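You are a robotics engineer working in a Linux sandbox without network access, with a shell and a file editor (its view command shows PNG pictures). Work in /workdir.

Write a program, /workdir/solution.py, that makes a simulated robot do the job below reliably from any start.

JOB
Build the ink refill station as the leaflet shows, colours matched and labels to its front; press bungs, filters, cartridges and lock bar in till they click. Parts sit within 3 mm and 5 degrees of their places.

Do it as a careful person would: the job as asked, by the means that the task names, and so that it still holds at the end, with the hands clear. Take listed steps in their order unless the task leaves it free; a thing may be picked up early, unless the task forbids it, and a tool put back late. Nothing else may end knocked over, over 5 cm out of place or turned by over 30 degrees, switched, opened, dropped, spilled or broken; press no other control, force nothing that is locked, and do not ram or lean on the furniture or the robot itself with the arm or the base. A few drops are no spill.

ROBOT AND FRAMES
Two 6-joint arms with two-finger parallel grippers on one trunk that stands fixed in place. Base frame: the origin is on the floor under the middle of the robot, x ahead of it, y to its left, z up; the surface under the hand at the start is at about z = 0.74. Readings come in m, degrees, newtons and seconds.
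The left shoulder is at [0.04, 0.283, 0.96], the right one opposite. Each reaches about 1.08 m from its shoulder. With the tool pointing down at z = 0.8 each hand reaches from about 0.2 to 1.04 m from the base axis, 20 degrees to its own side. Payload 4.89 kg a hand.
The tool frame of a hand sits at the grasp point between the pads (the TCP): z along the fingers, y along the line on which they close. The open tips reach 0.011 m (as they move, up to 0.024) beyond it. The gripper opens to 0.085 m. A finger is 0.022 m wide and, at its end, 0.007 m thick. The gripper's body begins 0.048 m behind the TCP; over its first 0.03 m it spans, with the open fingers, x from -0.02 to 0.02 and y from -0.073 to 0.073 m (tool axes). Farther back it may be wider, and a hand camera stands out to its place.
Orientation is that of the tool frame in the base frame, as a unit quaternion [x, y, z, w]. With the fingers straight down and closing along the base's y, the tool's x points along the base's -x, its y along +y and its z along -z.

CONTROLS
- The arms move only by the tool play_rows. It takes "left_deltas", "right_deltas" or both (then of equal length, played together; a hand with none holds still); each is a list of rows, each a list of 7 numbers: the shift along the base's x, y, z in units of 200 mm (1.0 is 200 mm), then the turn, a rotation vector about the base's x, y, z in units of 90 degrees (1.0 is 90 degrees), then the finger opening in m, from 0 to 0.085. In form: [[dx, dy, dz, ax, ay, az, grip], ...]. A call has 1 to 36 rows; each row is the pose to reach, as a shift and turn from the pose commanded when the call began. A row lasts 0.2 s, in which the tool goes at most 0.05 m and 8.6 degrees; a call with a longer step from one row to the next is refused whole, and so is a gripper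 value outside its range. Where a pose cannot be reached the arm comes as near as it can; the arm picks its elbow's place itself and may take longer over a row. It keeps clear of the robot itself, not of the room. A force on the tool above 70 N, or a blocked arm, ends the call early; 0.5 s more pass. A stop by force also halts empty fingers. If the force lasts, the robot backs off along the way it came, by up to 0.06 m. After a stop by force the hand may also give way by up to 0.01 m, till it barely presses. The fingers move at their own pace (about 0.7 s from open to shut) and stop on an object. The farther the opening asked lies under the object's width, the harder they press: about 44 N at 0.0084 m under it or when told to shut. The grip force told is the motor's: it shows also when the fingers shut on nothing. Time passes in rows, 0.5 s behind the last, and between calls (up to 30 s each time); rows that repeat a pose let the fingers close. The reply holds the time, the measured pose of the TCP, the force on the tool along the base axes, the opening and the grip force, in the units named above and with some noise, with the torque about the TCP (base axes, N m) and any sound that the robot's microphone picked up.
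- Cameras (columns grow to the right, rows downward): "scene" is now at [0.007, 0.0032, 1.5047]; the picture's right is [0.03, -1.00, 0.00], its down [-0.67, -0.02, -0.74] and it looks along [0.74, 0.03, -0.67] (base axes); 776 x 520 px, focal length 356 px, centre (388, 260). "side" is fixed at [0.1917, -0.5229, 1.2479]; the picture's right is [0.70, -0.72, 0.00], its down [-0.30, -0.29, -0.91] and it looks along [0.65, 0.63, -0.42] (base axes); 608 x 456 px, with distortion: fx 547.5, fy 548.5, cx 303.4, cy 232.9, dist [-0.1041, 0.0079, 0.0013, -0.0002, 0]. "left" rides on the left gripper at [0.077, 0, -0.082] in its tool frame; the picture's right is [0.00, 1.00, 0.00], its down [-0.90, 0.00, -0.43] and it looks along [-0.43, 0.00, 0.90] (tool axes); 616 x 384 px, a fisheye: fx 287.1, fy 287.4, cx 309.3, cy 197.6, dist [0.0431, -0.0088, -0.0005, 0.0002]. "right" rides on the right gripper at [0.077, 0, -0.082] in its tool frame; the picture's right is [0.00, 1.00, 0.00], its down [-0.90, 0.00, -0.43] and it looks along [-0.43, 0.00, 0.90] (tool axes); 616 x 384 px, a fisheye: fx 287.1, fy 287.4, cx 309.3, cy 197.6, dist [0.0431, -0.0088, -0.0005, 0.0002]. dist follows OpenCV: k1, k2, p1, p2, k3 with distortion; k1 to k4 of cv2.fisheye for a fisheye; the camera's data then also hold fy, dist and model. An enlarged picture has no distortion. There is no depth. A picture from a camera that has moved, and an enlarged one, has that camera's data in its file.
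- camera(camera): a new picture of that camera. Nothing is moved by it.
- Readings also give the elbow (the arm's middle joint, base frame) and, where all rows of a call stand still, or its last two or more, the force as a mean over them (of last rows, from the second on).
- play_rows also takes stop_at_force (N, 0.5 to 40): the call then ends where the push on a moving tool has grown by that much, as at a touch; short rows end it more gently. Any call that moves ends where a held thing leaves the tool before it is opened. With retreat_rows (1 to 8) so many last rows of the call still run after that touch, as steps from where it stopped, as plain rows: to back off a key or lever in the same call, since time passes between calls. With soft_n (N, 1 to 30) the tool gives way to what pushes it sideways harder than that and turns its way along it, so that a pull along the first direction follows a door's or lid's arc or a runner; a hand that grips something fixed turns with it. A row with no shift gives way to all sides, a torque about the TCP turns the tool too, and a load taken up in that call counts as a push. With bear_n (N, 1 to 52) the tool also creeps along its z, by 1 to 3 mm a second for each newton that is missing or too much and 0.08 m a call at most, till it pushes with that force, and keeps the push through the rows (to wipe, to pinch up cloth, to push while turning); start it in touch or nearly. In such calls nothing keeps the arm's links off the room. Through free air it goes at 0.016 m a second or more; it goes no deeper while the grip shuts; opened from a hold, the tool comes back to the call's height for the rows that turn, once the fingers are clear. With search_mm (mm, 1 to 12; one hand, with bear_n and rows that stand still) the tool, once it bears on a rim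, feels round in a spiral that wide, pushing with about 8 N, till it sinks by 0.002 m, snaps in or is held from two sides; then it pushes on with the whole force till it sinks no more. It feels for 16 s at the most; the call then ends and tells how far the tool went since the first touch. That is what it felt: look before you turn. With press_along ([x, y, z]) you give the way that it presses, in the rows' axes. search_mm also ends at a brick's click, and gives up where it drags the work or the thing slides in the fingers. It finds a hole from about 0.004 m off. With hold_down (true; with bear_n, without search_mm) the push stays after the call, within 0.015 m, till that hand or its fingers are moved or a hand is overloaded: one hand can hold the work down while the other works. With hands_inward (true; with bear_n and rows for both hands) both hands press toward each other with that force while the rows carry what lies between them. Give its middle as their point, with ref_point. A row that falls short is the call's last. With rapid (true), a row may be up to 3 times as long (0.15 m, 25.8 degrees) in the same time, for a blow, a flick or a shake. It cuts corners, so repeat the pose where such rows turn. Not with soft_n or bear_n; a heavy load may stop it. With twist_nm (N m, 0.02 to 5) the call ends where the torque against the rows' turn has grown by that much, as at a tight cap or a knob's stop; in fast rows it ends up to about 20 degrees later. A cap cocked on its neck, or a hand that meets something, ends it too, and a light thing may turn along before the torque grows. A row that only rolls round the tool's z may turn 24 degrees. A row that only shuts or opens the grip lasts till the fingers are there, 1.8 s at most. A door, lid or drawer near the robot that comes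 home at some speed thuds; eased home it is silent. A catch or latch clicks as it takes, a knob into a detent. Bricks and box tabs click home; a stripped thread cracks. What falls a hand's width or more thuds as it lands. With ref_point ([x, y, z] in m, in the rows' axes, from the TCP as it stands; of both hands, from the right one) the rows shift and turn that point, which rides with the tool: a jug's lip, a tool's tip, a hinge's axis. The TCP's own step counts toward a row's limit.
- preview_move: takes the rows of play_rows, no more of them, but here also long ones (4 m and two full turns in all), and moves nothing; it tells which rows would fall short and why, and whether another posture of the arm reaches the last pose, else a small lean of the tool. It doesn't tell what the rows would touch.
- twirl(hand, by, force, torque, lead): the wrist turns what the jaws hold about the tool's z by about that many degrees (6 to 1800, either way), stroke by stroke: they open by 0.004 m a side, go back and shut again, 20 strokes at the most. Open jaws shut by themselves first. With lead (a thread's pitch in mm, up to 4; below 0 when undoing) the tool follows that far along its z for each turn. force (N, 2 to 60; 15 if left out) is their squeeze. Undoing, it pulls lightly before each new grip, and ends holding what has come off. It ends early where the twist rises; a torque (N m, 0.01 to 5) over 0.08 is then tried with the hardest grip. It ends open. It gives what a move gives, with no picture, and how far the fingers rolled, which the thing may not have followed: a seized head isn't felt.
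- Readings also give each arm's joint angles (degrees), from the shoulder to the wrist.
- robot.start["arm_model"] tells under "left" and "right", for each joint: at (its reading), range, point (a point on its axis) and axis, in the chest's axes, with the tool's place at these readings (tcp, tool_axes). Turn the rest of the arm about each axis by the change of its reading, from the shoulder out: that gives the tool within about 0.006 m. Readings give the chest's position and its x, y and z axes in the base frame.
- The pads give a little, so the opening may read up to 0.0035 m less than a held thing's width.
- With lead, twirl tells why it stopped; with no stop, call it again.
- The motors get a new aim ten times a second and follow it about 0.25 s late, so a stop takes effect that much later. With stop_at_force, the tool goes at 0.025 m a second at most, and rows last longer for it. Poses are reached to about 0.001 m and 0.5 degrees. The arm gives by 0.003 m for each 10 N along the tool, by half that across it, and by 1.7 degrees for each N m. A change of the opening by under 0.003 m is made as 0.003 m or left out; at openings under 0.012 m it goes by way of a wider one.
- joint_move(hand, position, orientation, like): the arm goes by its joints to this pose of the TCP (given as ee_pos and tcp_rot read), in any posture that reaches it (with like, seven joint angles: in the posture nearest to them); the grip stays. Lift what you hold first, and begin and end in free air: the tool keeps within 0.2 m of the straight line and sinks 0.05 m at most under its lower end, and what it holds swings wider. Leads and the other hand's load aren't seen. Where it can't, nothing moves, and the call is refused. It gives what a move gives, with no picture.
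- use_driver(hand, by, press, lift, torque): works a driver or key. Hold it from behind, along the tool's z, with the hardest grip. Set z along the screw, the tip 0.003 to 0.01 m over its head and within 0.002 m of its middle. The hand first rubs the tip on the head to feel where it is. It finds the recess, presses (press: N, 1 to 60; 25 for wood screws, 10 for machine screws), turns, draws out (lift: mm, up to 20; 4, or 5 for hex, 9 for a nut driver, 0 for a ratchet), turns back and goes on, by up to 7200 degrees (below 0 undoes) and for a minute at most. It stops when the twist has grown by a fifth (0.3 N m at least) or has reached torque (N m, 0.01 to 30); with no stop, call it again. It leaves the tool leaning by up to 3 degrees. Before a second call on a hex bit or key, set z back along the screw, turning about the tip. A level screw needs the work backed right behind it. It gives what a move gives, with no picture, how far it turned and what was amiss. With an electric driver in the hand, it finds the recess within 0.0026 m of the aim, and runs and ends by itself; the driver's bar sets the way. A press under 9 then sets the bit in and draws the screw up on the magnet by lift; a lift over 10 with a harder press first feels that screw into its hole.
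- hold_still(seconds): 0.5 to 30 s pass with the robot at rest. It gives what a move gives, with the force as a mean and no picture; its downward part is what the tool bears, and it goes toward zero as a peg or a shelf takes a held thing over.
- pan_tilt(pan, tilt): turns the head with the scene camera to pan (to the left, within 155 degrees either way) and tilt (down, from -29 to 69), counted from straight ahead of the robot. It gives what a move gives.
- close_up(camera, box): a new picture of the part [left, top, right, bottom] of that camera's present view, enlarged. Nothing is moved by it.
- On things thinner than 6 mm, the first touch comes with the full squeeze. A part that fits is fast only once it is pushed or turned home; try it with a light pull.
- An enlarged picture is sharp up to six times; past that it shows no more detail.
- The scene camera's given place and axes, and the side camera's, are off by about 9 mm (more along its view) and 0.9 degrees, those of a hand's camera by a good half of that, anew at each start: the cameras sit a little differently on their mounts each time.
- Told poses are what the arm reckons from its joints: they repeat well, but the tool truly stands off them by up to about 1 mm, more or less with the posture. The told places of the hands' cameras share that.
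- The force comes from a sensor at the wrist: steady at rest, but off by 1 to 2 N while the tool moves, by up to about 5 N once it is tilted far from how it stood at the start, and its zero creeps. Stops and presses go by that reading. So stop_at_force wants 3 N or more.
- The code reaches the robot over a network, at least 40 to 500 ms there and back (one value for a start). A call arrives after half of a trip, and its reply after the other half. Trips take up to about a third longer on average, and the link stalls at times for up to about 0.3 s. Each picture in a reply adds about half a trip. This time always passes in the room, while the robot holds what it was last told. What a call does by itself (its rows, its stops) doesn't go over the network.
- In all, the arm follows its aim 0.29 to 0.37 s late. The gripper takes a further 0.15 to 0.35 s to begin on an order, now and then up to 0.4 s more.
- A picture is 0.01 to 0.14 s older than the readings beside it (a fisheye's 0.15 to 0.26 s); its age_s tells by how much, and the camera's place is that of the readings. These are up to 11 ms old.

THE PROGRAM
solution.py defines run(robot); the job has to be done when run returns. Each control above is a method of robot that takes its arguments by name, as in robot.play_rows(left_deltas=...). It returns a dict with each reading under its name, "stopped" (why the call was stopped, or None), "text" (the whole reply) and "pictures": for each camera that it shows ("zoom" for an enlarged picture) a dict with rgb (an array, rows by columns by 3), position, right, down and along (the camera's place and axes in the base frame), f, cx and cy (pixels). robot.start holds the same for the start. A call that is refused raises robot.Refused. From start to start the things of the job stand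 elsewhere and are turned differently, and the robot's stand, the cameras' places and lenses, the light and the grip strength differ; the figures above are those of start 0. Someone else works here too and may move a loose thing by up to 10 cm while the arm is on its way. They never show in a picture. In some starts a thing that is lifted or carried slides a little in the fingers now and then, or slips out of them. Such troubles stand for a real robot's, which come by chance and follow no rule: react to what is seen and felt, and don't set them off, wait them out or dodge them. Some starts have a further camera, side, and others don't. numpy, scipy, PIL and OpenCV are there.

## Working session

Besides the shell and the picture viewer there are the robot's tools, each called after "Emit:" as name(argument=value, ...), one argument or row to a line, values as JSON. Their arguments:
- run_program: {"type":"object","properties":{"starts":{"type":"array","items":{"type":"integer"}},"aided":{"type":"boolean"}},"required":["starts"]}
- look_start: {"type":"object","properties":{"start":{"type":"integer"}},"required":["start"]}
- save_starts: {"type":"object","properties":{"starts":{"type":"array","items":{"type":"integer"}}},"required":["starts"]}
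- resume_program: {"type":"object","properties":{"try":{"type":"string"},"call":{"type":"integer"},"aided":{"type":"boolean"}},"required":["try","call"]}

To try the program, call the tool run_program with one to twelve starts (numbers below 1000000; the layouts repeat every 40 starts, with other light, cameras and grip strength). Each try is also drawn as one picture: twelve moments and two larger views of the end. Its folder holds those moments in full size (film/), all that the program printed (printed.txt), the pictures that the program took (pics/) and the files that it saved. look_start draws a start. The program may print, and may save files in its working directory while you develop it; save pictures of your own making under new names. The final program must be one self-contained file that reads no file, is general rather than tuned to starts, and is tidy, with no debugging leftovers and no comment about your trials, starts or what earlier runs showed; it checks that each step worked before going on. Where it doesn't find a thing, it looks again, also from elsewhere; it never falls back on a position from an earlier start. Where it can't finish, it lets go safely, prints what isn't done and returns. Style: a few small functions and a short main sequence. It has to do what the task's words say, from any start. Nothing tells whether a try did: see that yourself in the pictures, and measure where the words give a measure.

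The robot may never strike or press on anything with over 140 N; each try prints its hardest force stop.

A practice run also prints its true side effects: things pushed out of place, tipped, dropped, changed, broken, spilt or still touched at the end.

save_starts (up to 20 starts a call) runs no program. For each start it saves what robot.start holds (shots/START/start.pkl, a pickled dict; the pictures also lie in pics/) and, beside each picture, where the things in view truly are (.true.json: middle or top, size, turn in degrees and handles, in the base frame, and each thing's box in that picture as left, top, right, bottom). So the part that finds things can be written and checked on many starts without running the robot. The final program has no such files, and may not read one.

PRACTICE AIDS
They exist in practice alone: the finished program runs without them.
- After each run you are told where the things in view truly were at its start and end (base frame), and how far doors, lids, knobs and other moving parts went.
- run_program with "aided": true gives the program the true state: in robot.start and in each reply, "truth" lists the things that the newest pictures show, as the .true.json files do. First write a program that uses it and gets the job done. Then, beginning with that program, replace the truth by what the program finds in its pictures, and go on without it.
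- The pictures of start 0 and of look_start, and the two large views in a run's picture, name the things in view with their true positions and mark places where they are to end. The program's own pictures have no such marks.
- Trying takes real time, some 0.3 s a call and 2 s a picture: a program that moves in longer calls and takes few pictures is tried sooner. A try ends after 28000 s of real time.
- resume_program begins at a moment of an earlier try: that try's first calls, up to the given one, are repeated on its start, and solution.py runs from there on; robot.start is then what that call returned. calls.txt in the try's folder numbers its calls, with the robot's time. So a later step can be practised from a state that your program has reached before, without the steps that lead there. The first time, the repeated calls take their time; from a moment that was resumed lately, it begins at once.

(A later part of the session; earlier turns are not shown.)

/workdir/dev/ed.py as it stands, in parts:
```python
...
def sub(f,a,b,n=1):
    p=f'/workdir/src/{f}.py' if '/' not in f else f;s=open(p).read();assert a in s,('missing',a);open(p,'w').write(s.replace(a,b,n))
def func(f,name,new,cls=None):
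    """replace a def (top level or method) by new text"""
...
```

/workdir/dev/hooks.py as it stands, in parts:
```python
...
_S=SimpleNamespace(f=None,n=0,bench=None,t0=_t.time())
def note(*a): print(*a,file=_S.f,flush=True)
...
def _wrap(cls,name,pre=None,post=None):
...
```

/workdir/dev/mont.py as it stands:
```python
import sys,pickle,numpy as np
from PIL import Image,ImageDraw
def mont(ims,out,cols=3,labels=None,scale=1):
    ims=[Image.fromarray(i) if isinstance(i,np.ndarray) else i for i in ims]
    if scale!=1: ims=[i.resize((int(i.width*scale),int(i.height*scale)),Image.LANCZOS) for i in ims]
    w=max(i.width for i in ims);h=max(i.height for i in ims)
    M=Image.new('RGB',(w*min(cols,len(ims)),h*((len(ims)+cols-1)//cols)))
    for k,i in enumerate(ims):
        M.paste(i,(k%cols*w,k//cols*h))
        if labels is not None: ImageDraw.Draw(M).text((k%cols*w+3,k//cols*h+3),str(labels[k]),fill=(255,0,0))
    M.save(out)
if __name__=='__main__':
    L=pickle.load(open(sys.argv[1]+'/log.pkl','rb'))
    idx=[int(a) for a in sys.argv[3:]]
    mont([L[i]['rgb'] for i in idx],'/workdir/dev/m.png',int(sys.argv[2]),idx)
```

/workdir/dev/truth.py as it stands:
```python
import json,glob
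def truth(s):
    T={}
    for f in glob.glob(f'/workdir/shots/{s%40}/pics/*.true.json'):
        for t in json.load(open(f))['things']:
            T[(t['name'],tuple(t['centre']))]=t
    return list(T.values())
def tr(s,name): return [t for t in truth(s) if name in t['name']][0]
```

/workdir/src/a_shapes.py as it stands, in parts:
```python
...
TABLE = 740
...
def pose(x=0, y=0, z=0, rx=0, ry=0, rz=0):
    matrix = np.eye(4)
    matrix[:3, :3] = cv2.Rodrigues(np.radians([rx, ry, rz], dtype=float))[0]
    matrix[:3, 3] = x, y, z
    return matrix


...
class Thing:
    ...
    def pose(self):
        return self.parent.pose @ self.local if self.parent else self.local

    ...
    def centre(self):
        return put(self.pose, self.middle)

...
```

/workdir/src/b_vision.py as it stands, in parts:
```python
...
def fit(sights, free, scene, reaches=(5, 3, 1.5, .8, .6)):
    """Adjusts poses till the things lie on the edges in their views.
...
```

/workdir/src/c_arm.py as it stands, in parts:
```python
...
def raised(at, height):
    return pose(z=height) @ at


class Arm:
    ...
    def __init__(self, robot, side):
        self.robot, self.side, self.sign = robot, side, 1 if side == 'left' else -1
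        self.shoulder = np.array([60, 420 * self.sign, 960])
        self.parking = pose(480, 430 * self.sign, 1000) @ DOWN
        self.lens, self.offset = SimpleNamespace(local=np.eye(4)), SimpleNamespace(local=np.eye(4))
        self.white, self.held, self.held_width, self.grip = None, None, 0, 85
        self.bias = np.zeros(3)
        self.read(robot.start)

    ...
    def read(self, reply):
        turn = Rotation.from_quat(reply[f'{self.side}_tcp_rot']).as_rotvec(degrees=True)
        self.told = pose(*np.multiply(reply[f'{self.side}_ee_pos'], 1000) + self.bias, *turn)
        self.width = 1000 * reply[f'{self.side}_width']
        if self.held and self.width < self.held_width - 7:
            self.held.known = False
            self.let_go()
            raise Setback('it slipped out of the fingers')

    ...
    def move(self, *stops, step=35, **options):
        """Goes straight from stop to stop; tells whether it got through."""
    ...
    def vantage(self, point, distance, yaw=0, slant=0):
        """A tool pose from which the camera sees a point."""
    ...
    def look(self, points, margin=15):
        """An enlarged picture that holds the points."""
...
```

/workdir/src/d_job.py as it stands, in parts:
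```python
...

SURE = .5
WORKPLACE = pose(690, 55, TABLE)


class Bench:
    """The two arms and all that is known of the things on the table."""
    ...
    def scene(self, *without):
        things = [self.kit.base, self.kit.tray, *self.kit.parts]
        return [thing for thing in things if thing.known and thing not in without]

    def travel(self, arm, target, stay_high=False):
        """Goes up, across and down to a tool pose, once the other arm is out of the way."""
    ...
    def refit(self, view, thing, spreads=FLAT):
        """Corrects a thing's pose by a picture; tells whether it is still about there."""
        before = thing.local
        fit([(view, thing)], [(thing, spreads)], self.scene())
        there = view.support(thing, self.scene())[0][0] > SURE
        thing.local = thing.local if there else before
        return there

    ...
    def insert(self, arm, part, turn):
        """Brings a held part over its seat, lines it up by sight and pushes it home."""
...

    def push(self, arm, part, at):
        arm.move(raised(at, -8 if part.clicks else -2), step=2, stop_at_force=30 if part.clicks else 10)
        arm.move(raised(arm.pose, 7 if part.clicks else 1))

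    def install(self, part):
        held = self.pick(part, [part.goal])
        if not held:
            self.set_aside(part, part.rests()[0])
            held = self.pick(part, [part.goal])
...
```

```bash
cd /workdir && cat dev/build.sh dev/hooks.py dev/off.py dev/ed.py; ls runs dev shots | head -150
```

```text
#!/bin/bash
cd /workdir; (echo "import os;os.environ['OMP_NUM_THREADS']=os.environ['OPENBLAS_NUM_THREADS']='1'"; cat src/[a-z]_*.py dev/hooks.py "$@") > solution.py; python3 -c "import solution"

# ======== development hooks
import time as _t, pickle as _pk, traceback as _tb, os as _os
np.set_printoptions(suppress=True,precision=2,linewidth=200)
cv2.setNumThreads(1)
_S=SimpleNamespace(f=None,n=0,bench=None,t0=_t.time())
def note(*a): print(*a,file=_S.f,flush=True)
def _c(T): return '['+' '.join('%.1f'%v for v in coordinates(T))+']'
class _Rob:
    def __init__(s,r): s._r=r;s.start=r.start;s.Refused=r.Refused
    def __getattr__(s,k):
        def call(**kw):
            r=getattr(s._r,k)(**kw);_S.n+=1
            if k=='play_rows':
                h='left' if 'left_deltas' in kw else 'right'
                ex={x:str(r[x])[:95] for x in r if not x.startswith(('stopped ','left','right','chest','head')) and x not in('t','text','pictures','truth','arm_model') and r[x] is not None}
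                note('   #%d t%.0f %s n%d'%(_S.n,r['t'],h[0],len(kw[h+'_deltas'])),np.round(np.array(r[h+'_ee_pos'])*1000,1),'F',r[h+'_force'],'w%.1f'%(r[h+'_width']*1000),{x:kw[x] for x in kw if 'deltas' not in x} or '',ex or '')
            if k=='close_up': _S.pic=r['pictures']['zoom']
            _S.last=r
            return r
        return call
def _wrap(cls,name,pre=None,post=None):
    old=getattr(cls,name) if cls else globals()[name]
    def new(*a,**k):
        x=pre(*a,**k) if pre else None
        r=old(*a,**k)
        if post: post(r,x,*a,**k)
        return r
    if cls: setattr(cls,name,new)
    else: globals()[name]=new
def _pic(v,x,arm,box):
    v.n=_S.n;p=dict(_S.pic);p.pop('rgb');b=_S.bench
    th={t.name:(t.local,getattr(t.parent,'name',None) or getattr(t.parent,'side',None),t.known) for t in [b.kit.base,b.kit.tray,*b.kit.parts]}
    with open('views.pkl','ab') as f: _pk.dump(dict(n=v.n,p=p,side=arm.side,white=arm.white,width=arm.width,lens=arm.lens.local,offset=arm.offset.local,things=th),f)
_wrap(Arm,'picture',post=_pic)
_wrap(Bench,'__init__',pre=lambda s,r:setattr(_S,'bench',s))
def _fitpost(r,x,sights,free,*a): _S.fitted=[o.local for o,_ in free]
_wrap(None,'fit',post=_fitpost)
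def _refit(r,x,b,v,t,*a,**k):
    keep=t.local;t.local=_S.fitted[0];sh,ex=v.support(t,b.scene());d=inv(x)@t.local;t.local=keep
    note('  refit #%d'%v.n,t.name,r,'%.2f/%d'%(sh[0],ex),'d',_c(d),'now',_c(t.local))
_wrap(Bench,'refit',pre=lambda b,v,t,*a,**k:t.local,post=_refit)
_wrap(None,'search',post=lambda r,x,v,t,*a:note('  search #%d'%v.n,t.name,*map(_c,r)))
_wrap(None,'find_pads',post=lambda r,x,v:note('  pads',_c(v.arm.lens.local),'%.2f'%v.support(v.pads,[],.5)[0][0]))
_wrap(Bench,'calibrate',post=lambda r,x,b,a:note('  calib',a.side,coordinates(a.lens.local),'dz %.2f'%a.offset.local[2,3],_c(b.kit.base.pose)))
_wrap(Bench,'plan',post=lambda r,x,b,p,g:note('  plan',p.name,r and (r.arm.side,float(r.width),_c(p.pose@r.grasp@DOWN),_c(r.goal@r.grasp@DOWN))))
for _n in('install','set_aside','seek'): _wrap(Bench,_n,pre=lambda b,*a,_n=_n:note(_n.upper(),[x.name for x in a if hasattr(x,'name')],'real %d cpu %d'%(_t.time()-_S.t0,_t.process_time())))
def _sb(s,*a): Exception.__init__(s,*a);note('SETBACK',*a)
Setback.__init__=_sb
_run=run
def run(robot):
    _S.f=open('log.txt','w')
    try: _run(_Rob(robot))
    except Exception: note(_tb.format_exc());print(_tb.format_exc()[-300:])
    note('END real %d cpu %d'%(_t.time()-_S.t0,_t.process_time()))
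import os
os.environ['OMP_NUM_THREADS']=os.environ['OPENBLAS_NUM_THREADS']='1'
import sys,pickle,time,glob
sys.path.insert(0,'/workdir/dev')
from mont import mont
if os.path.exists('/workdir/dev/m.png'): os.system('rm -f /workdir/dev/m.png')
from truth import *
for f in sorted(glob.glob('/workdir/src/[a-z]_*.py')): exec(compile(open(f).read(),f,'exec'))
np.set_printoptions(suppress=True,precision=2,linewidth=200)
def fake(w=85): return SimpleNamespace(white=None,width=w,offset=SimpleNamespace(local=np.eye(4)),lens=SimpleNamespace(local=np.eye(4)))
def overlay(view,things,scene=None,sc=1):
    im=np.uint8(np.clip(view.image*view.arm.white,0,255)).copy()
    if sc!=1: im=cv2.resize(im,None,fx=sc,fy=sc)
    for t in things:
        l=view.outline(t,scene or things,.8)
        for p,b in zip(l.pixels,l.bold): cv2.circle(im,tuple(int(round(a)) for a in ((p+.5)*sc-.5)*8),7,(255,0,0) if b else (0,255,0),-1,cv2.LINE_AA,3)
    return im
from PIL import Image
def records(run):
    out={}
    with open(f'/workdir/runs/{run}/views.pkl','rb') as f:
        try:
            while 1: r=pickle.load(f);out[r['n']]=r
        except EOFError: return out
_R={}
def load(run,n,state=None):
    if run not in _R: _R[run]=records(run)
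    r=_R[run][n];st=_R[run][state] if state else r;a=fake(r['width']);a.white=r['white'];a.side=r['side']
    c=st if st['side']==r['side'] else r
    a.lens.local=c['lens'];a.offset.local=c['offset']
    v=View(a,dict(r['p'],rgb=np.array(Image.open(sorted(glob.glob(f'/workdir/runs/{run}/pics/*_zoom.png'),key=lambda f:int(f.split('/')[-1].split('_')[0]))[sorted(_R[run]).index(n)]).convert('RGB'))));a.pose=v.pose
    K=kit();T={t.name:t for t in [K.base,K.tray,*K.parts]}
    for k,(l,p,kn) in st['things'].items(): T[k].local,T[k].known,T[k].parent=l,kn,(T.get(p,a) if p else None)
    return v,T
def nxt(run,n):
    if run not in _R: _R[run]=records(run)
    return min([k for k in _R[run] if k>n],default=n)
def diag(v,t,T,band=1.5):
    others=[x for x in T.values() if x.known and x is not t]
    line=v.outline(t,others,band);im=np.uint8(np.clip(v.image*v.arm.white,0,255)).copy()
    step=line.normals*np.maximum(band*line.scale,2)[:,None];ch=0;ok=True
    for sg,tone in(-1,line.inner),(1,line.outer):
        c,r=np.clip(line.pixels+sg*step+.5,0,v.size-1).astype(int).T;ch=ch+sg*v.image[r,c];ok=ok&v.passes[r,c,tone]
    con=np.where(line.bold,(ch*line.change).sum(1)/((line.change**2).sum(1)+1e-9)/.35,norm(ch,axis=1)/.08)
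    for p,o,c,u in zip(line.pixels,ok,con,line.inner!=line.outer):
        if u: cv2.circle(im,tuple(int(round(a)) for a in p*8),12,(0,0,255) if not o else (0,255,0) if c>.6 else (255,0,0),-1,cv2.LINE_AA,3)
    cv2.putText(im,'%.2f'%v.support(t,others,band)[0][0],(5,30),0,1,(255,0,0),2)
    return im
import re
def sub(f,a,b,n=1):
    p=f'/workdir/src/{f}.py' if '/' not in f else f;s=open(p).read();assert a in s,('missing',a);open(p,'w').write(s.replace(a,b,n))
def func(f,name,new,cls=None):
    """replace a def (top level or method) by new text"""
    p=f'/workdir/src/{f}.py';L=open(p).read().split('\n');k=0
    if cls: k=next(i for i,l in enumerate(L) if l.startswith('class '+cls))
    i=next(i for i in range(k,len(L)) if re.match(r'\s*(def|class) %s\b'%name,L[i]));ind=len(L[i])-len(L[i].lstrip())
    j=i+1
    while j<len(L) and (not L[j].strip() or len(L[j])-len(L[j].lstrip())>ind): j+=1
    if new.strip():
        while not L[j-1].strip(): j-=1
    open(p,'w').write('\n'.join(L[:i]+(new.strip('\n').split('\n') if new.strip() else [])+L[j:]))
dev:
X.json
all0.png
all1.png
ba0.py
basic.py
build.sh
col.py
ed.py
eng.py
exp1.py
hooks.py
m.png
model.py
mont.py
off.py
pf.py
t1.py
t2.py
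t3.py
t4.py
t5.py
truth.py

runs:
003_start0
004_start0
005_start33
006_start33
007_start1
007_start14
007_start18
007_start22
007_start25
007_start29
007_start35
007_start37
007_start38
007_start4
007_start8
007_start9
008_start22
008_start33
008_start4
009_start22
009_start33
009_start4

shots:
0
1
10
11
12
13
14
15
16
17
18
19
2
20
21
22
23
24
25
26
27
28
29
3
30
31
32
33
34
35
36
37
38
39
4
5
6
7
8
9
```

View /workdir/runs/009_start33/film.png

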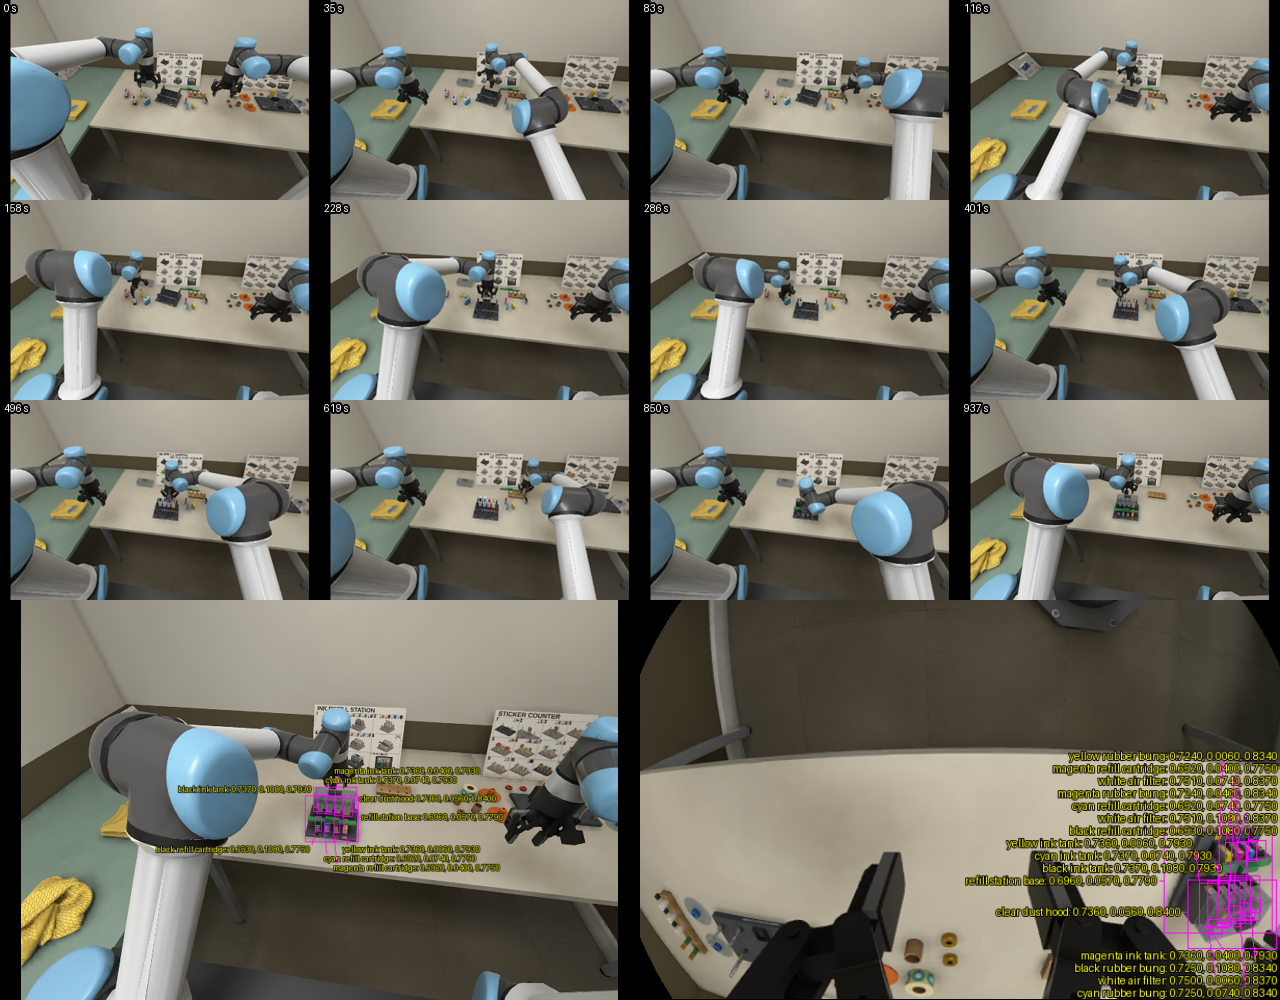

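```bash
cd /workdir && ls runs/009_start33 runs/009_start33/film; cat runs/009_start33/printed.txt | head -30; tail -25 runs/009_start4/log.txt; tail -22 runs/009_start22/log.txt; du -sh runs
```

```text
runs/009_start33:
calls.txt
film
film.png
log.txt
pics
printed.txt
solution.py
views.pkl

runs/009_start33/film:
00_0s.png
01_35s.png
02_83s.png
03_116s.png
04_158s.png
05_228s.png
06_286s.png
07_401s.png
08_496s.png
09_619s.png
10_850s.png
11_937s.png
  File "solution.py", line 854, in run
    bench.install(part)
    ~~~~~~~~~~~~~^^^^^^
  File "solution.py", line 880, in new
    r=old(*a,**k)
  File "solution.py", line 841, in install
    self.insert(arm, part, inv(part.goal) @ goal)
    ~~~~~~~~~~~^^^^^^^^^^^^^^^^^^^^^^^^^^^^^^^^^^
  File "solution.py", line 812, in insert
    self.travel(arm, at, stay_high=True)
    ~~~~~~~~~~~^^^^^^^^^^^^^^^^^^^^^^^^^
  File "solution.py", line 633, in travel
    if not arm.move(*stops, arm.within_reach(target)):
           ~~~~~~~~^^^^^^^^^^^^^^^^^^^^^^^^^^^^^^^^^^
  File "solution.py", line 531, in move
    if self.play(piece, **options)['stopped'] or norm((piece[-1] - self.pose)[:3, 3]) > 12:
       ~~~~~~~~~^^^^^^^^^^^^^^^^^^
  File "solution.py", line 520, in play
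    self.read(reply)
    ~~~~~~~~~^^^^^^^
  File "solution.py", line 507, in read
    raise Setback('it slipped out of the fingers')
<run_path>.Setback: it slipped out of the fingers

END real 274 cpu 40
  File "solution.py", line 880, in new
    r=old(*a,**k)
  File "solution.py", line 841, in install
    self.insert(arm, part, inv(part.goal) @ goal)
    ~~~~~~~~~~~^^^^^^^^^^^^^^^^^^^^^^^^^^^^^^^^^^
  File "solution.py", line 812, in insert
    self.travel(arm, at, stay_high=True)
    ~~~~~~~~~~~^^^^^^^^^^^^^^^^^^^^^^^^^
  File "solution.py", line 633, in travel
    if not arm.move(*stops, arm.within_reach(target)):
           ~~~~~~~~^^^^^^^^^^^^^^^^^^^^^^^^^^^^^^^^^^
  File "solution.py", line 531, in move
    if self.play(piece, **options)['stopped'] or norm((piece[-1] - self.pose)[:3, 3]) > 12:
       ~~~~~~~~~^^^^^^^^^^^^^^^^^^
  File "solution.py", line 520, in play
    self.read(reply)
    ~~~~~~~~~^^^^^^^
  File "solution.py", line 507, in read
    raise Setback('it slipped out of the fingers')
<run_path>.Setback: it slipped out of the fingers

END real 484 cpu 44
411M	runs
```

```bash
cd /workdir && ls runs/003_start0/pics runs/004_start0/pics | head -80; grep -v "^   #" runs/009_start33/log.txt | head -150 | cut -c1-170
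```

```text
runs/003_start0/pics:
000_left.json
000_left.png
000_right.json
000_right.png
000_scene.json
000_scene.png
000_side.json
000_side.png
001_zoom.json
001_zoom.png
002_zoom.json
002_zoom.png
003_zoom.json
003_zoom.png
004_zoom.json
004_zoom.png
005_zoom.json
005_zoom.png
006_zoom.json
006_zoom.png

runs/004_start0/pics:
000_left.json
000_left.png
000_right.json
000_right.png
000_scene.json
000_scene.png
000_side.json
000_side.png
002_right.json
002_right.png
003_zoom.json
003_zoom.png
004_zoom.json
004_zoom.png
005_zoom.json
005_zoom.png
008_right.json
008_right.png
009_zoom.json
009_zoom.png
011_right.json
011_right.png
013_right.json
013_right.png
016_right.json
016_right.png
019_right.json
019_right.png
020_side.json
020_side.png
023_right.json
023_right.png
027_left.json
027_left.png
031_left.json
031_left.png
032_side.json
032_side.png
  pads [-1.4 -1.2 -5.2 0.1 -0.3 0.5] 0.80
  search #5 base [853.5 52.3 740.0 0.0 0.0 -16.3]
  refit #7 base True 0.78/650 d [1.3 -1.7 0.0 0.0 0.0 -0.0] now [854.2 50.3 740.0 0.0 0.0 -16.3]
  calib right [-1.03 -1.05 -5.2   0.17 -0.4   0.6 ] dz -1.50 [853.1 50.5 740.0 0.0 0.0 -16.4]
  search #16 tray [920.2 -193.3 740.0 0.0 0.0 -3.6] [920.2 -193.3 740.0 0.0 0.0 176.4]
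  refit #18 tray True 0.91/92 d [0.0 -0.7 0.0 0.0 0.0 -0.1] now [920.2 -193.9 740.0 0.0 0.0 -3.7]
  search #16 lock bar [995.2 -132.6 740.0 0.0 0.0 -3.9] [995.2 -132.6 740.0 0.0 0.0 176.1]
  refit #20 lock bar True 0.69/126 d [-0.0 -0.5 0.0 0.0 0.0 -0.0] now [995.2 -133.1 740.0 0.0 0.0 -3.9]
  search #16 yellow cartridge [763.8 -153.7 740.0 0.0 0.0 18.2] [763.6 -153.7 740.0 -0.0 -0.0 -162.1]
  refit #22 yellow cartridge True 0.88/89 d [-0.1 0.7 0.0 0.0 0.0 0.9] now [763.4 -153.0 740.0 0.0 0.0 19.0]
  search #16 magenta cartridge
  search #16 cyan cartridge [779.3 186.9 740.0 -0.0 -0.0 -127.8] [759.9 184.6 740.0 0.0 0.0 -38.6]
  refit #24 cyan cartridge False 0.02/80 d [0.7 2.0 0.0 0.0 0.0 2.5] now [779.3 186.9 740.0 -0.0 -0.0 -127.8]
  refit #26 cyan cartridge False 0.04/106 d [2.2 -0.1 0.0 0.0 0.0 1.8] now [759.9 184.6 740.0 0.0 0.0 -38.6]
  search #16 black cartridge [840.6 -256.9 740.0 -0.0 -0.0 -167.6] [840.5 -256.9 740.0 0.0 0.0 12.3]
  refit #28 black cartridge True 0.79/63 d [0.3 -0.1 0.0 0.0 0.0 0.5] now [840.3 -256.9 740.0 -0.0 -0.0 -167.2]
  search #30 magenta cartridge [814.3 -93.2 740.0 0.0 0.0 176.4] [814.5 -93.3 740.0 0.0 0.0 -3.6]
  refit #32 magenta cartridge True 0.77/63 d [-0.5 -0.1 0.0 0.0 0.0 0.1] now [814.8 -93.2 740.0 0.0 0.0 176.5]
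  search #30 cyan cartridge [750.0 -102.9 740.0 0.0 0.0 179.1] [750.0 -102.9 740.0 0.0 0.0 -1.0]
  refit #34 cyan cartridge True 0.69/80 d [0.0 -0.2 0.0 0.0 0.0 -0.3] now [750.0 -102.7 740.0 0.0 0.0 178.7]
  refit #36 tray True 0.90/92 d [0.0 -0.1 0.0 0.0 0.0 0.1] now [920.2 -194.0 740.0 0.0 0.0 -3.7]
  pads [-3.7 -3.2 -2.8 -0.3 -0.3 -0.2] 0.83
  calib left [-3.4  -3.41 -2.75 -0.43 -0.41 -0.08] dz -0.16 [852.0 49.8 740.0 0.0 0.0 -16.8]
  search #48 yellow tank [852.6 289.2 740.0 0.0 0.0 7.9]
  refit #50 yellow tank True 0.96/156 d [0.7 0.2 0.0 0.0 0.0 -0.2] now [853.3 289.6 740.0 0.0 0.0 7.7]
  search #48 magenta tank [833.7 419.0 740.0 0.0 0.0 4.4]
  refit #52 magenta tank True 0.93/156 d [-0.3 -0.5 0.0 0.0 0.0 -0.4] now [833.5 418.5 740.0 0.0 0.0 4.0]
  search #48 cyan tank [761.9 222.6 740.0 0.0 0.0 -37.0]
  refit #54 cyan tank True 0.91/158 d [2.0 1.5 0.0 0.0 0.0 0.6] now [764.4 222.6 740.0 0.0 0.0 -36.4]
  search #48 black tank [744.0 312.8 740.0 -0.0 -0.0 -91.9] [741.7 312.9 740.0 -0.0 -0.0 -102.8]
  refit #56 black tank False 0.35/145 d [1.3 -1.0 0.0 0.0 0.0 -3.6] now [744.0 312.8 740.0 -0.0 -0.0 -91.9]
  refit #58 black tank False 0.34/145 d [1.1 1.0 0.0 0.0 0.0 3.7] now [741.7 312.9 740.0 -0.0 -0.0 -102.8]
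  search #48 hood [1023.3 294.8 740.0 0.0 0.0 172.9] [1023.3 294.8 740.0 0.0 0.0 -7.1]
  refit #60 hood True 0.89/178 d [-0.3 -1.5 0.0 0.0 0.0 -0.0] now [1023.8 296.3 740.0 0.0 0.0 172.8]
  search #62 black tank
  search #64 black tank [756.3 328.9 740.0 0.0 0.0 22.5] [757.6 329.5 740.0 -0.0 -0.0 -157.9]
  refit #66 black tank True 0.92/155 d [-1.0 -0.8 0.0 0.0 0.0 -0.7] now [755.7 327.7 740.0 0.0 0.0 21.8]
  refit #68 base True 0.75/625 d [0.1 0.3 0.0 0.0 0.0 -0.0] now [852.2 50.0 740.0 0.0 0.0 -16.9]
INSTALL ['black tank'] real 238 cpu 46
  plan black tank ('left', 52.0, '[755.7 327.7 808.7 -0.0 -0.0 -68.2]', '[730.2 106.2 822.7 -0.0 -0.0 -90.0]')
  refit #76 black tank True 0.90/174 d [-0.6 -0.9 0.0 0.0 0.0 0.2] now [755.5 326.7 740.0 0.0 0.0 22.0]
  refit #81 base False 0.25/301 d [-0.1 1.2 0.0 0.0 0.0 -0.8] now [690.0 55.0 740.0 0.0 0.0 0.0]
SEEK ['base'] real 255 cpu 47
  search #83 base [695.4 55.9 740.0 0.0 0.0 -0.8]
  refit #85 base True 0.72/578 d [-0.3 0.4 0.0 0.0 0.0 -0.0] now [695.1 56.3 740.0 0.0 0.0 -0.8]
  refit #87 base True 0.67/295 d [-0.1 -0.0 0.0 0.0 0.0 0.2] now [695.0 56.3 740.0 0.0 0.0 -0.6]
  refit #89 base True 0.71/245 d [0.1 -0.6 0.0 0.0 0.0 -0.1] now [695.0 55.7 740.0 0.0 0.0 -0.8]
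  refit #89 black tank True 0.58/141 d [-1.9 -4.3 1.0 -3.9 1.4 -1.1] now [-4.7 -1.9 67.2 124.8 127.1 5.9]
    h 26.94
    h 24.44
    h 21.34
    h 18.24
    h 15.14
    h 12.74
    h 9.54
    h 6.14
    h 5.24
    h 3.34
    h 2.24
    h 0.34
    h 0.14
    h 0.14
    h 0.14
    h 0.04
    h 0.04
   pushed [-0.1 -0.6 -0.0 -0.1 -0.1 -0.1] h 0.04
  refit #110 base True 0.67/274 d [1.3 0.0 0.0 0.0 0.0 -1.2] now [696.3 55.7 740.0 0.0 0.0 -1.9]
  refit #110 black tank True 0.79/90 d [-2.8 0.9 0.0 0.0 0.0 0.5] now [37.4 52.1 14.0 0.0 0.0 0.5]
INSTALL ['cyan tank'] real 316 cpu 50
  plan cyan tank ('left', 52.0, '[764.4 222.6 808.7 0.0 -0.0 53.6]', '[737.1 71.4 822.7 0.0 -0.0 88.1]')
  refit #113 cyan tank True 0.85/173 d [-0.5 0.5 0.0 0.0 0.0 0.3] now [764.3 223.3 740.0 0.0 0.0 -36.1]
  refit #118 base True 0.65/499 d [-1.3 0.2 0.0 0.0 0.0 1.1] now [695.0 55.9 740.0 0.0 0.0 -0.9]
  refit #120 base True 0.64/263 d [-0.3 0.5 0.0 0.0 0.0 -0.1] now [694.7 56.4 740.0 0.0 0.0 -1.0]
  refit #120 cyan tank True 0.60/181 d [0.9 -0.1 -0.4 -1.2 -0.6 -0.4] now [0.6 -0.9 69.4 127.4 -126.5 -2.0]
   pushed [-0.5 0.1 -0.2 -0.2 0.1 0.2] h 0.17
  refit #125 base True 0.64/241 d [0.2 -0.1 0.0 0.0 0.0 0.2] now [694.9 56.3 740.0 0.0 0.0 -0.7]
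  refit #125 cyan tank True 0.79/155 d [-0.2 0.5 0.0 0.0 0.0 -0.5] now [40.0 17.6 14.0 0.0 0.0 -0.5]
INSTALL ['magenta tank'] real 349 cpu 52
  plan magenta tank ('left', 52.0, '[833.5 418.5 808.7 -0.0 -0.0 -86.0]', '[734.9 38.7 822.7 -0.0 -0.0 -90.7]')
  refit #128 magenta tank True 0.88/174 d [-0.5 -0.9 0.0 0.0 0.0 0.3] now [833.1 417.5 740.0 0.0 0.0 4.2]
  refit #133 base True 0.59/433 d [0.2 0.3 0.0 0.0 0.0 0.0] now [695.1 56.6 740.0 0.0 0.0 -0.7]
  refit #135 base True 0.62/229 d [1.9 -0.7 0.0 0.0 0.0 -1.0] now [697.1 55.9 740.0 0.0 0.0 -1.7]
  refit #135 magenta tank True 0.54/152 d [1.8 -2.5 -0.7 -1.2 -1.0 0.6] now [-2.0 1.8 69.7 126.9 125.5 0.2]
   pushed [0.1 -1.4 -0.2 -0.1 -0.1 -0.2] h 0.18
  refit #140 base True 0.72/236 d [0.1 0.3 0.0 0.0 0.0 -0.3] now [697.1 56.2 740.0 0.0 0.0 -2.0]
  refit #140 magenta tank True 0.88/97 d [-1.1 0.7 0.0 0.0 0.0 -0.0] now [39.1 -16.4 14.0 0.0 0.0 -0.0]
INSTALL ['yellow tank'] real 390 cpu 53
  plan yellow tank ('left', 52.0, '[853.3 289.6 808.7 -0.0 -0.0 -82.3]', '[735.5 3.6 822.7 -0.0 -0.0 -92.0]')
  refit #142 yellow tank True 0.87/173 d [0.0 -1.0 0.0 0.0 0.0 0.2] now [853.5 288.5 740.0 0.0 0.0 7.9]
  refit #147 base True 0.66/472 d [-1.7 0.4 0.0 0.0 0.0 1.4] now [695.5 56.6 740.0 0.0 0.0 -0.7]
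  refit #149 base True 0.63/220 d [1.8 -0.8 0.0 0.0 0.0 -1.2] now [697.3 55.8 740.0 0.0 0.0 -1.9]
  refit #149 yellow tank True 0.56/145 d [0.1 -1.8 -0.2 -1.3 0.1 -0.2] now [-1.7 0.1 69.2 126.5 126.9 1.6]
   pushed [-0.2 -0.5 -0.0 -0.0 -0.2 -0.4] h 0.03
  refit #154 base True 0.81/191 d [0.7 0.2 0.0 0.0 0.0 -0.4] now [698.0 56.0 740.0 0.0 0.0 -2.2]
  refit #154 yellow tank True 0.87/105 d [-1.1 0.7 0.0 0.0 0.0 0.7] now [39.1 -50.5 14.0 0.0 0.0 0.7]
INSTALL ['black bung'] real 421 cpu 55
  plan black bung ('right', 16.0, '[901.6 -175.2 783.3 0.5 -5.0 11.3]', '[723.7 106.9 858.3 -0.1 -5.0 -1.7]')
  refit #157 black bung True 0.99/36 d [-0.9 0.2 0.0 0.0 0.0 -0.8] now [-18.9 17.9 9.0 0.0 0.0 14.2]
  refit #162 base True 0.79/560 d [-1.8 0.7 0.0 0.0 0.0 1.9] now [696.2 56.8 740.0 0.0 0.0 -0.3]
  refit #164 base True 0.82/560 d [0.2 -0.2 0.0 0.0 0.0 0.0] now [696.3 56.6 740.0 0.0 0.0 -0.3]
  refit #166 black tank True 0.83/91 d [2.4 -0.6 0.0 0.0 0.0 -0.4] now [39.9 51.5 14.0 0.0 0.0 0.1]
  refit #166 black bung True 0.85/12 d [-0.6 0.8 1.9 3.1 -0.5 0.0] now [1.1 0.8 32.6 0.2 -175.4 4.8]
    h 12.40
    h 9.60
    h 7.60
    h 7.10
    h 6.90
    h 6.60
    h 6.30
    h 6.00
    h 4.80
    h 4.50
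    h 4.30
    h 0.70
    h 0.70
    h 0.70
    h 0.70
    h 0.60
    h 0.60
    h 0.60
    h 0.60
   pushed [1.1 0.5 -0.7 -0.1 -0.8 -0.2] h 0.60
  refit #189 black tank True 0.88/120 d [0.2 -0.3 0.0 0.0 0.0 -0.2] now [40.1 51.2 14.0 0.0 0.0 -0.1]
  refit #189 black bung True 0.86/28 d [0.8 -0.0 0.0 0.0 0.0 0.3] now [-11.2 -0.0 70.0 0.0 0.0 0.3]
INSTALL ['cyan bung'] real 499 cpu 56
  plan cyan bung ('right', 16.0, '[898.8 -246.7 783.4 -0.0 -0.0 -3.7]', '[724.4 74.1 858.4 -0.0 -0.0 -0.8]')
  refit #191 cyan bung True 1.00/35 d [-0.8 0.2 0.0 0.0 0.0 -0.9] now [-18.8 -53.8 9.0 0.0 0.0 -0.9]
  refit #196 base True 0.82/597 d [0.2 0.0 0.0 0.0 0.0 -0.0] now [696.6 56.6 740.0 0.0 0.0 -0.4]
  refit #198 cyan tank True 0.80/113 d [-0.3 -0.7 0.0 0.0 0.0 0.1] now [39.7 16.8 14.0 0.0 0.0 -0.4]
  refit #198 cyan bung True 0.67/16 d [-0.6 1.1 1.8 4.3 0.1 0.0] now [0.3 1.1 32.7 -0.0 -179.8 6.8]
   pushed [-0.3 0.7 -0.4 0.0 0.1 -0.3] h 0.41
  refit #203 cyan tank True 0.93/134 d [0.6 0.5 0.0 0.0 0.0 0.4] now [40.3 17.3 14.0 0.0 0.0 -0.0]
  refit #203 cyan bung True 0.90/28 d [0.7 -0.0 0.0 0.0 0.0 0.5] now [-11.3 -0.0 70.0 0.0 0.0 0.5]
INSTALL ['magenta bung'] real 540 cpu 57
  plan magenta bung ('right', 16.0, '[903.9 -139.3 783.3 0.5 -5.0 11.3]', '[721.7 40.1 858.3 -0.0 -5.0 -0.4]')
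  refit #205 magenta bung True 1.00/36 d [0.3 0.0 0.0 0.0 0.0 0.3] now [-17.7 54.1 9.0 0.0 0.0 15.3]
  refit #210 base True 0.81/592 d [-0.5 0.0 0.0 0.0 0.0 -0.0] now [696.1 56.6 740.0 0.0 0.0 -0.4]
  refit #212 magenta tank True 0.70/110 d [0.8 -0.5 0.0 0.0 0.0 -0.5] now [39.9 -16.8 14.0 0.0 0.0 -0.5]
  refit #212 magenta bung True 0.53/14 d [0.1 -0.1 -0.0 -0.1 -0.1 -0.0] now [1.1 -0.1 34.6 -0.0 -175.1 -0.1]
   pushed [-0.5 0.3 -0.2 -0.0 -0.3 -0.2] h 0.27
  refit #217 magenta tank True 0.82/131 d [0.3 0.3 0.0 0.0 0.0 0.5] now [40.2 -16.6 14.0 0.0 0.0 0.0]
  refit #217 magenta bung True 0.86/28 d [0.8 -0.0 0.0 0.0 0.0 0.3] now [-11.2 -0.0 70.0 0.0 0.0 0.3]
INSTALL ['yellow bung'] real 585 cpu 58
  plan yellow bung ('right', 16.0, '[899.3 -210.7 783.3 -0.2 -5.0 -3.7]', '[721.1 5.8 858.3 0.0 -5.0 0.3]')
  refit #219 yellow bung True 1.00/36 d [0.1 0.3 0.0 0.0 0.0 -0.0] now [-17.9 -17.7 9.0 0.0 0.0 -0.0]
  refit #224 base True 0.80/556 d [0.2 0.6 0.0 0.0 0.0 -0.0] now [696.3 57.2 740.0 0.0 0.0 -0.4]
  refit #226 yellow tank True 0.65/111 d [0.5 -0.8 0.0 0.0 0.0 -0.8] now [39.7 -51.2 14.0 0.0 0.0 -0.1]
  refit #226 yellow bung True 0.71/15 d [-0.1 0.0 0.1 0.3 -0.1 0.0] now [0.5 0.0 34.2 0.0 -175.1 0.5]
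   pushed [-1.0 0.1 -0.5 0.2 -0.5 0.0] h 0.63
  refit #231 yellow tank True 0.81/136 d [0.6 0.1 0.0 0.0 0.0 -0.3] now [40.3 -51.1 14.0 0.0 0.0 -0.4]
```

```bash
cd /workdir && cat dev/exp1.py; python3 - <<'E'
import sys;sys.path.insert(0,'dev')
from ed import *
sub('c_arm',"""        self.width = 1000 * reply[f'{self.side}_width']
""","""        self.width, self.force = 1000 * reply[f'{self.side}_width'], np.array(reply[f'{self.side}_force'])
        self.clicked |= 'snap' in str(reply.get('heard'))
""")
sub('c_arm',"self.bias = np.zeros(3)","self.bias, self.clicked = np.zeros(3), False")
func('d_job','push','''
    def push(self, arm, part, at):
        arm.clicked, free = False, arm.force
        arm.move(raised(at, -14 if part.clicks else -2.5), step=2, stop_at_force=34 if part.clicks else 12)
        short = arm.pose[2, 3] - at[2, 3]
        arm.move(raised(arm.pose, (arm.force - free)[2] / STIFFNESS))
        return short, arm.clicked
''')
sub('d_job',"SURE = .5\n","SURE = .5\nSTIFFNESS = 2.1\n")
sub('d_job',"fit([(view, thing)], [(thing, spreads)], self.scene())","fit([(view, thing)], [(thing, spreads)], self.scene(), (max(5, thing.radius / 12), 5, 3, 1.5, .8, .6))")
E
cat > dev/exp2.py <<'E'

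_wrap(Bench,'push',post=lambda r,x,b,a,p,at:note('  push',p.name,'short %.1f'%r[0],r[1]))
_inst=Bench.install
_lost=[]
def _install(s,part):
    if part.holder in _lost: return
    try: _inst(s,part)
    except Setback as e:
        _lost.append(part);print('LOST',part.name,e,'call',_S.n)
        arm=max(s.arms,key=lambda a:norm(a.pose-a.parking))
        if arm.held: raise
        arm.grip=85
        mid=np.r_[(part.centre[:2]+2*_S.picked[:2])/3,TABLE]
        for d,yaw in (330,0),(260,60),(260,-60):
            s.travel(arm,arm.vantage(mid,d,yaw));arm.look(mid[None],d/2)
        part.known=False
Bench.install=_install
_wrap(Bench,'pick',pre=lambda b,p,g:setattr(_S,'picked',p.centre))
E
dev/build.sh dev/exp2.py
```

```text
def _push(self,arm,part,at):
    if 'black' in part.name or part.name in('lock bar','hood'):
        for k in range(30):
            h=arm.pose[2,3]-at[2,3]
            r=arm.play([raised(arm.pose,-1.5 if h<8 else -3)]*2)
            note('    h %.2f'%(arm.pose[2,3]-at[2,3]))
            if 'click' in r['text']: note(r['text'])
            if abs(r[arm.side+'_force'][2])>(32 if part.clicks else 12): break
    else:
        arm.move(raised(at, -9 if part.clicks else -2), step=2, stop_at_force=30 if part.clicks else 10)
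    note('   pushed',_c(inv(at)@arm.pose),'h %.2f'%(arm.pose[2,3]-at[2,3]))
    arm.move(raised(arm.pose, abs(_S.last[arm.side+'_force'][2])*.27))
Bench.push=_push
```

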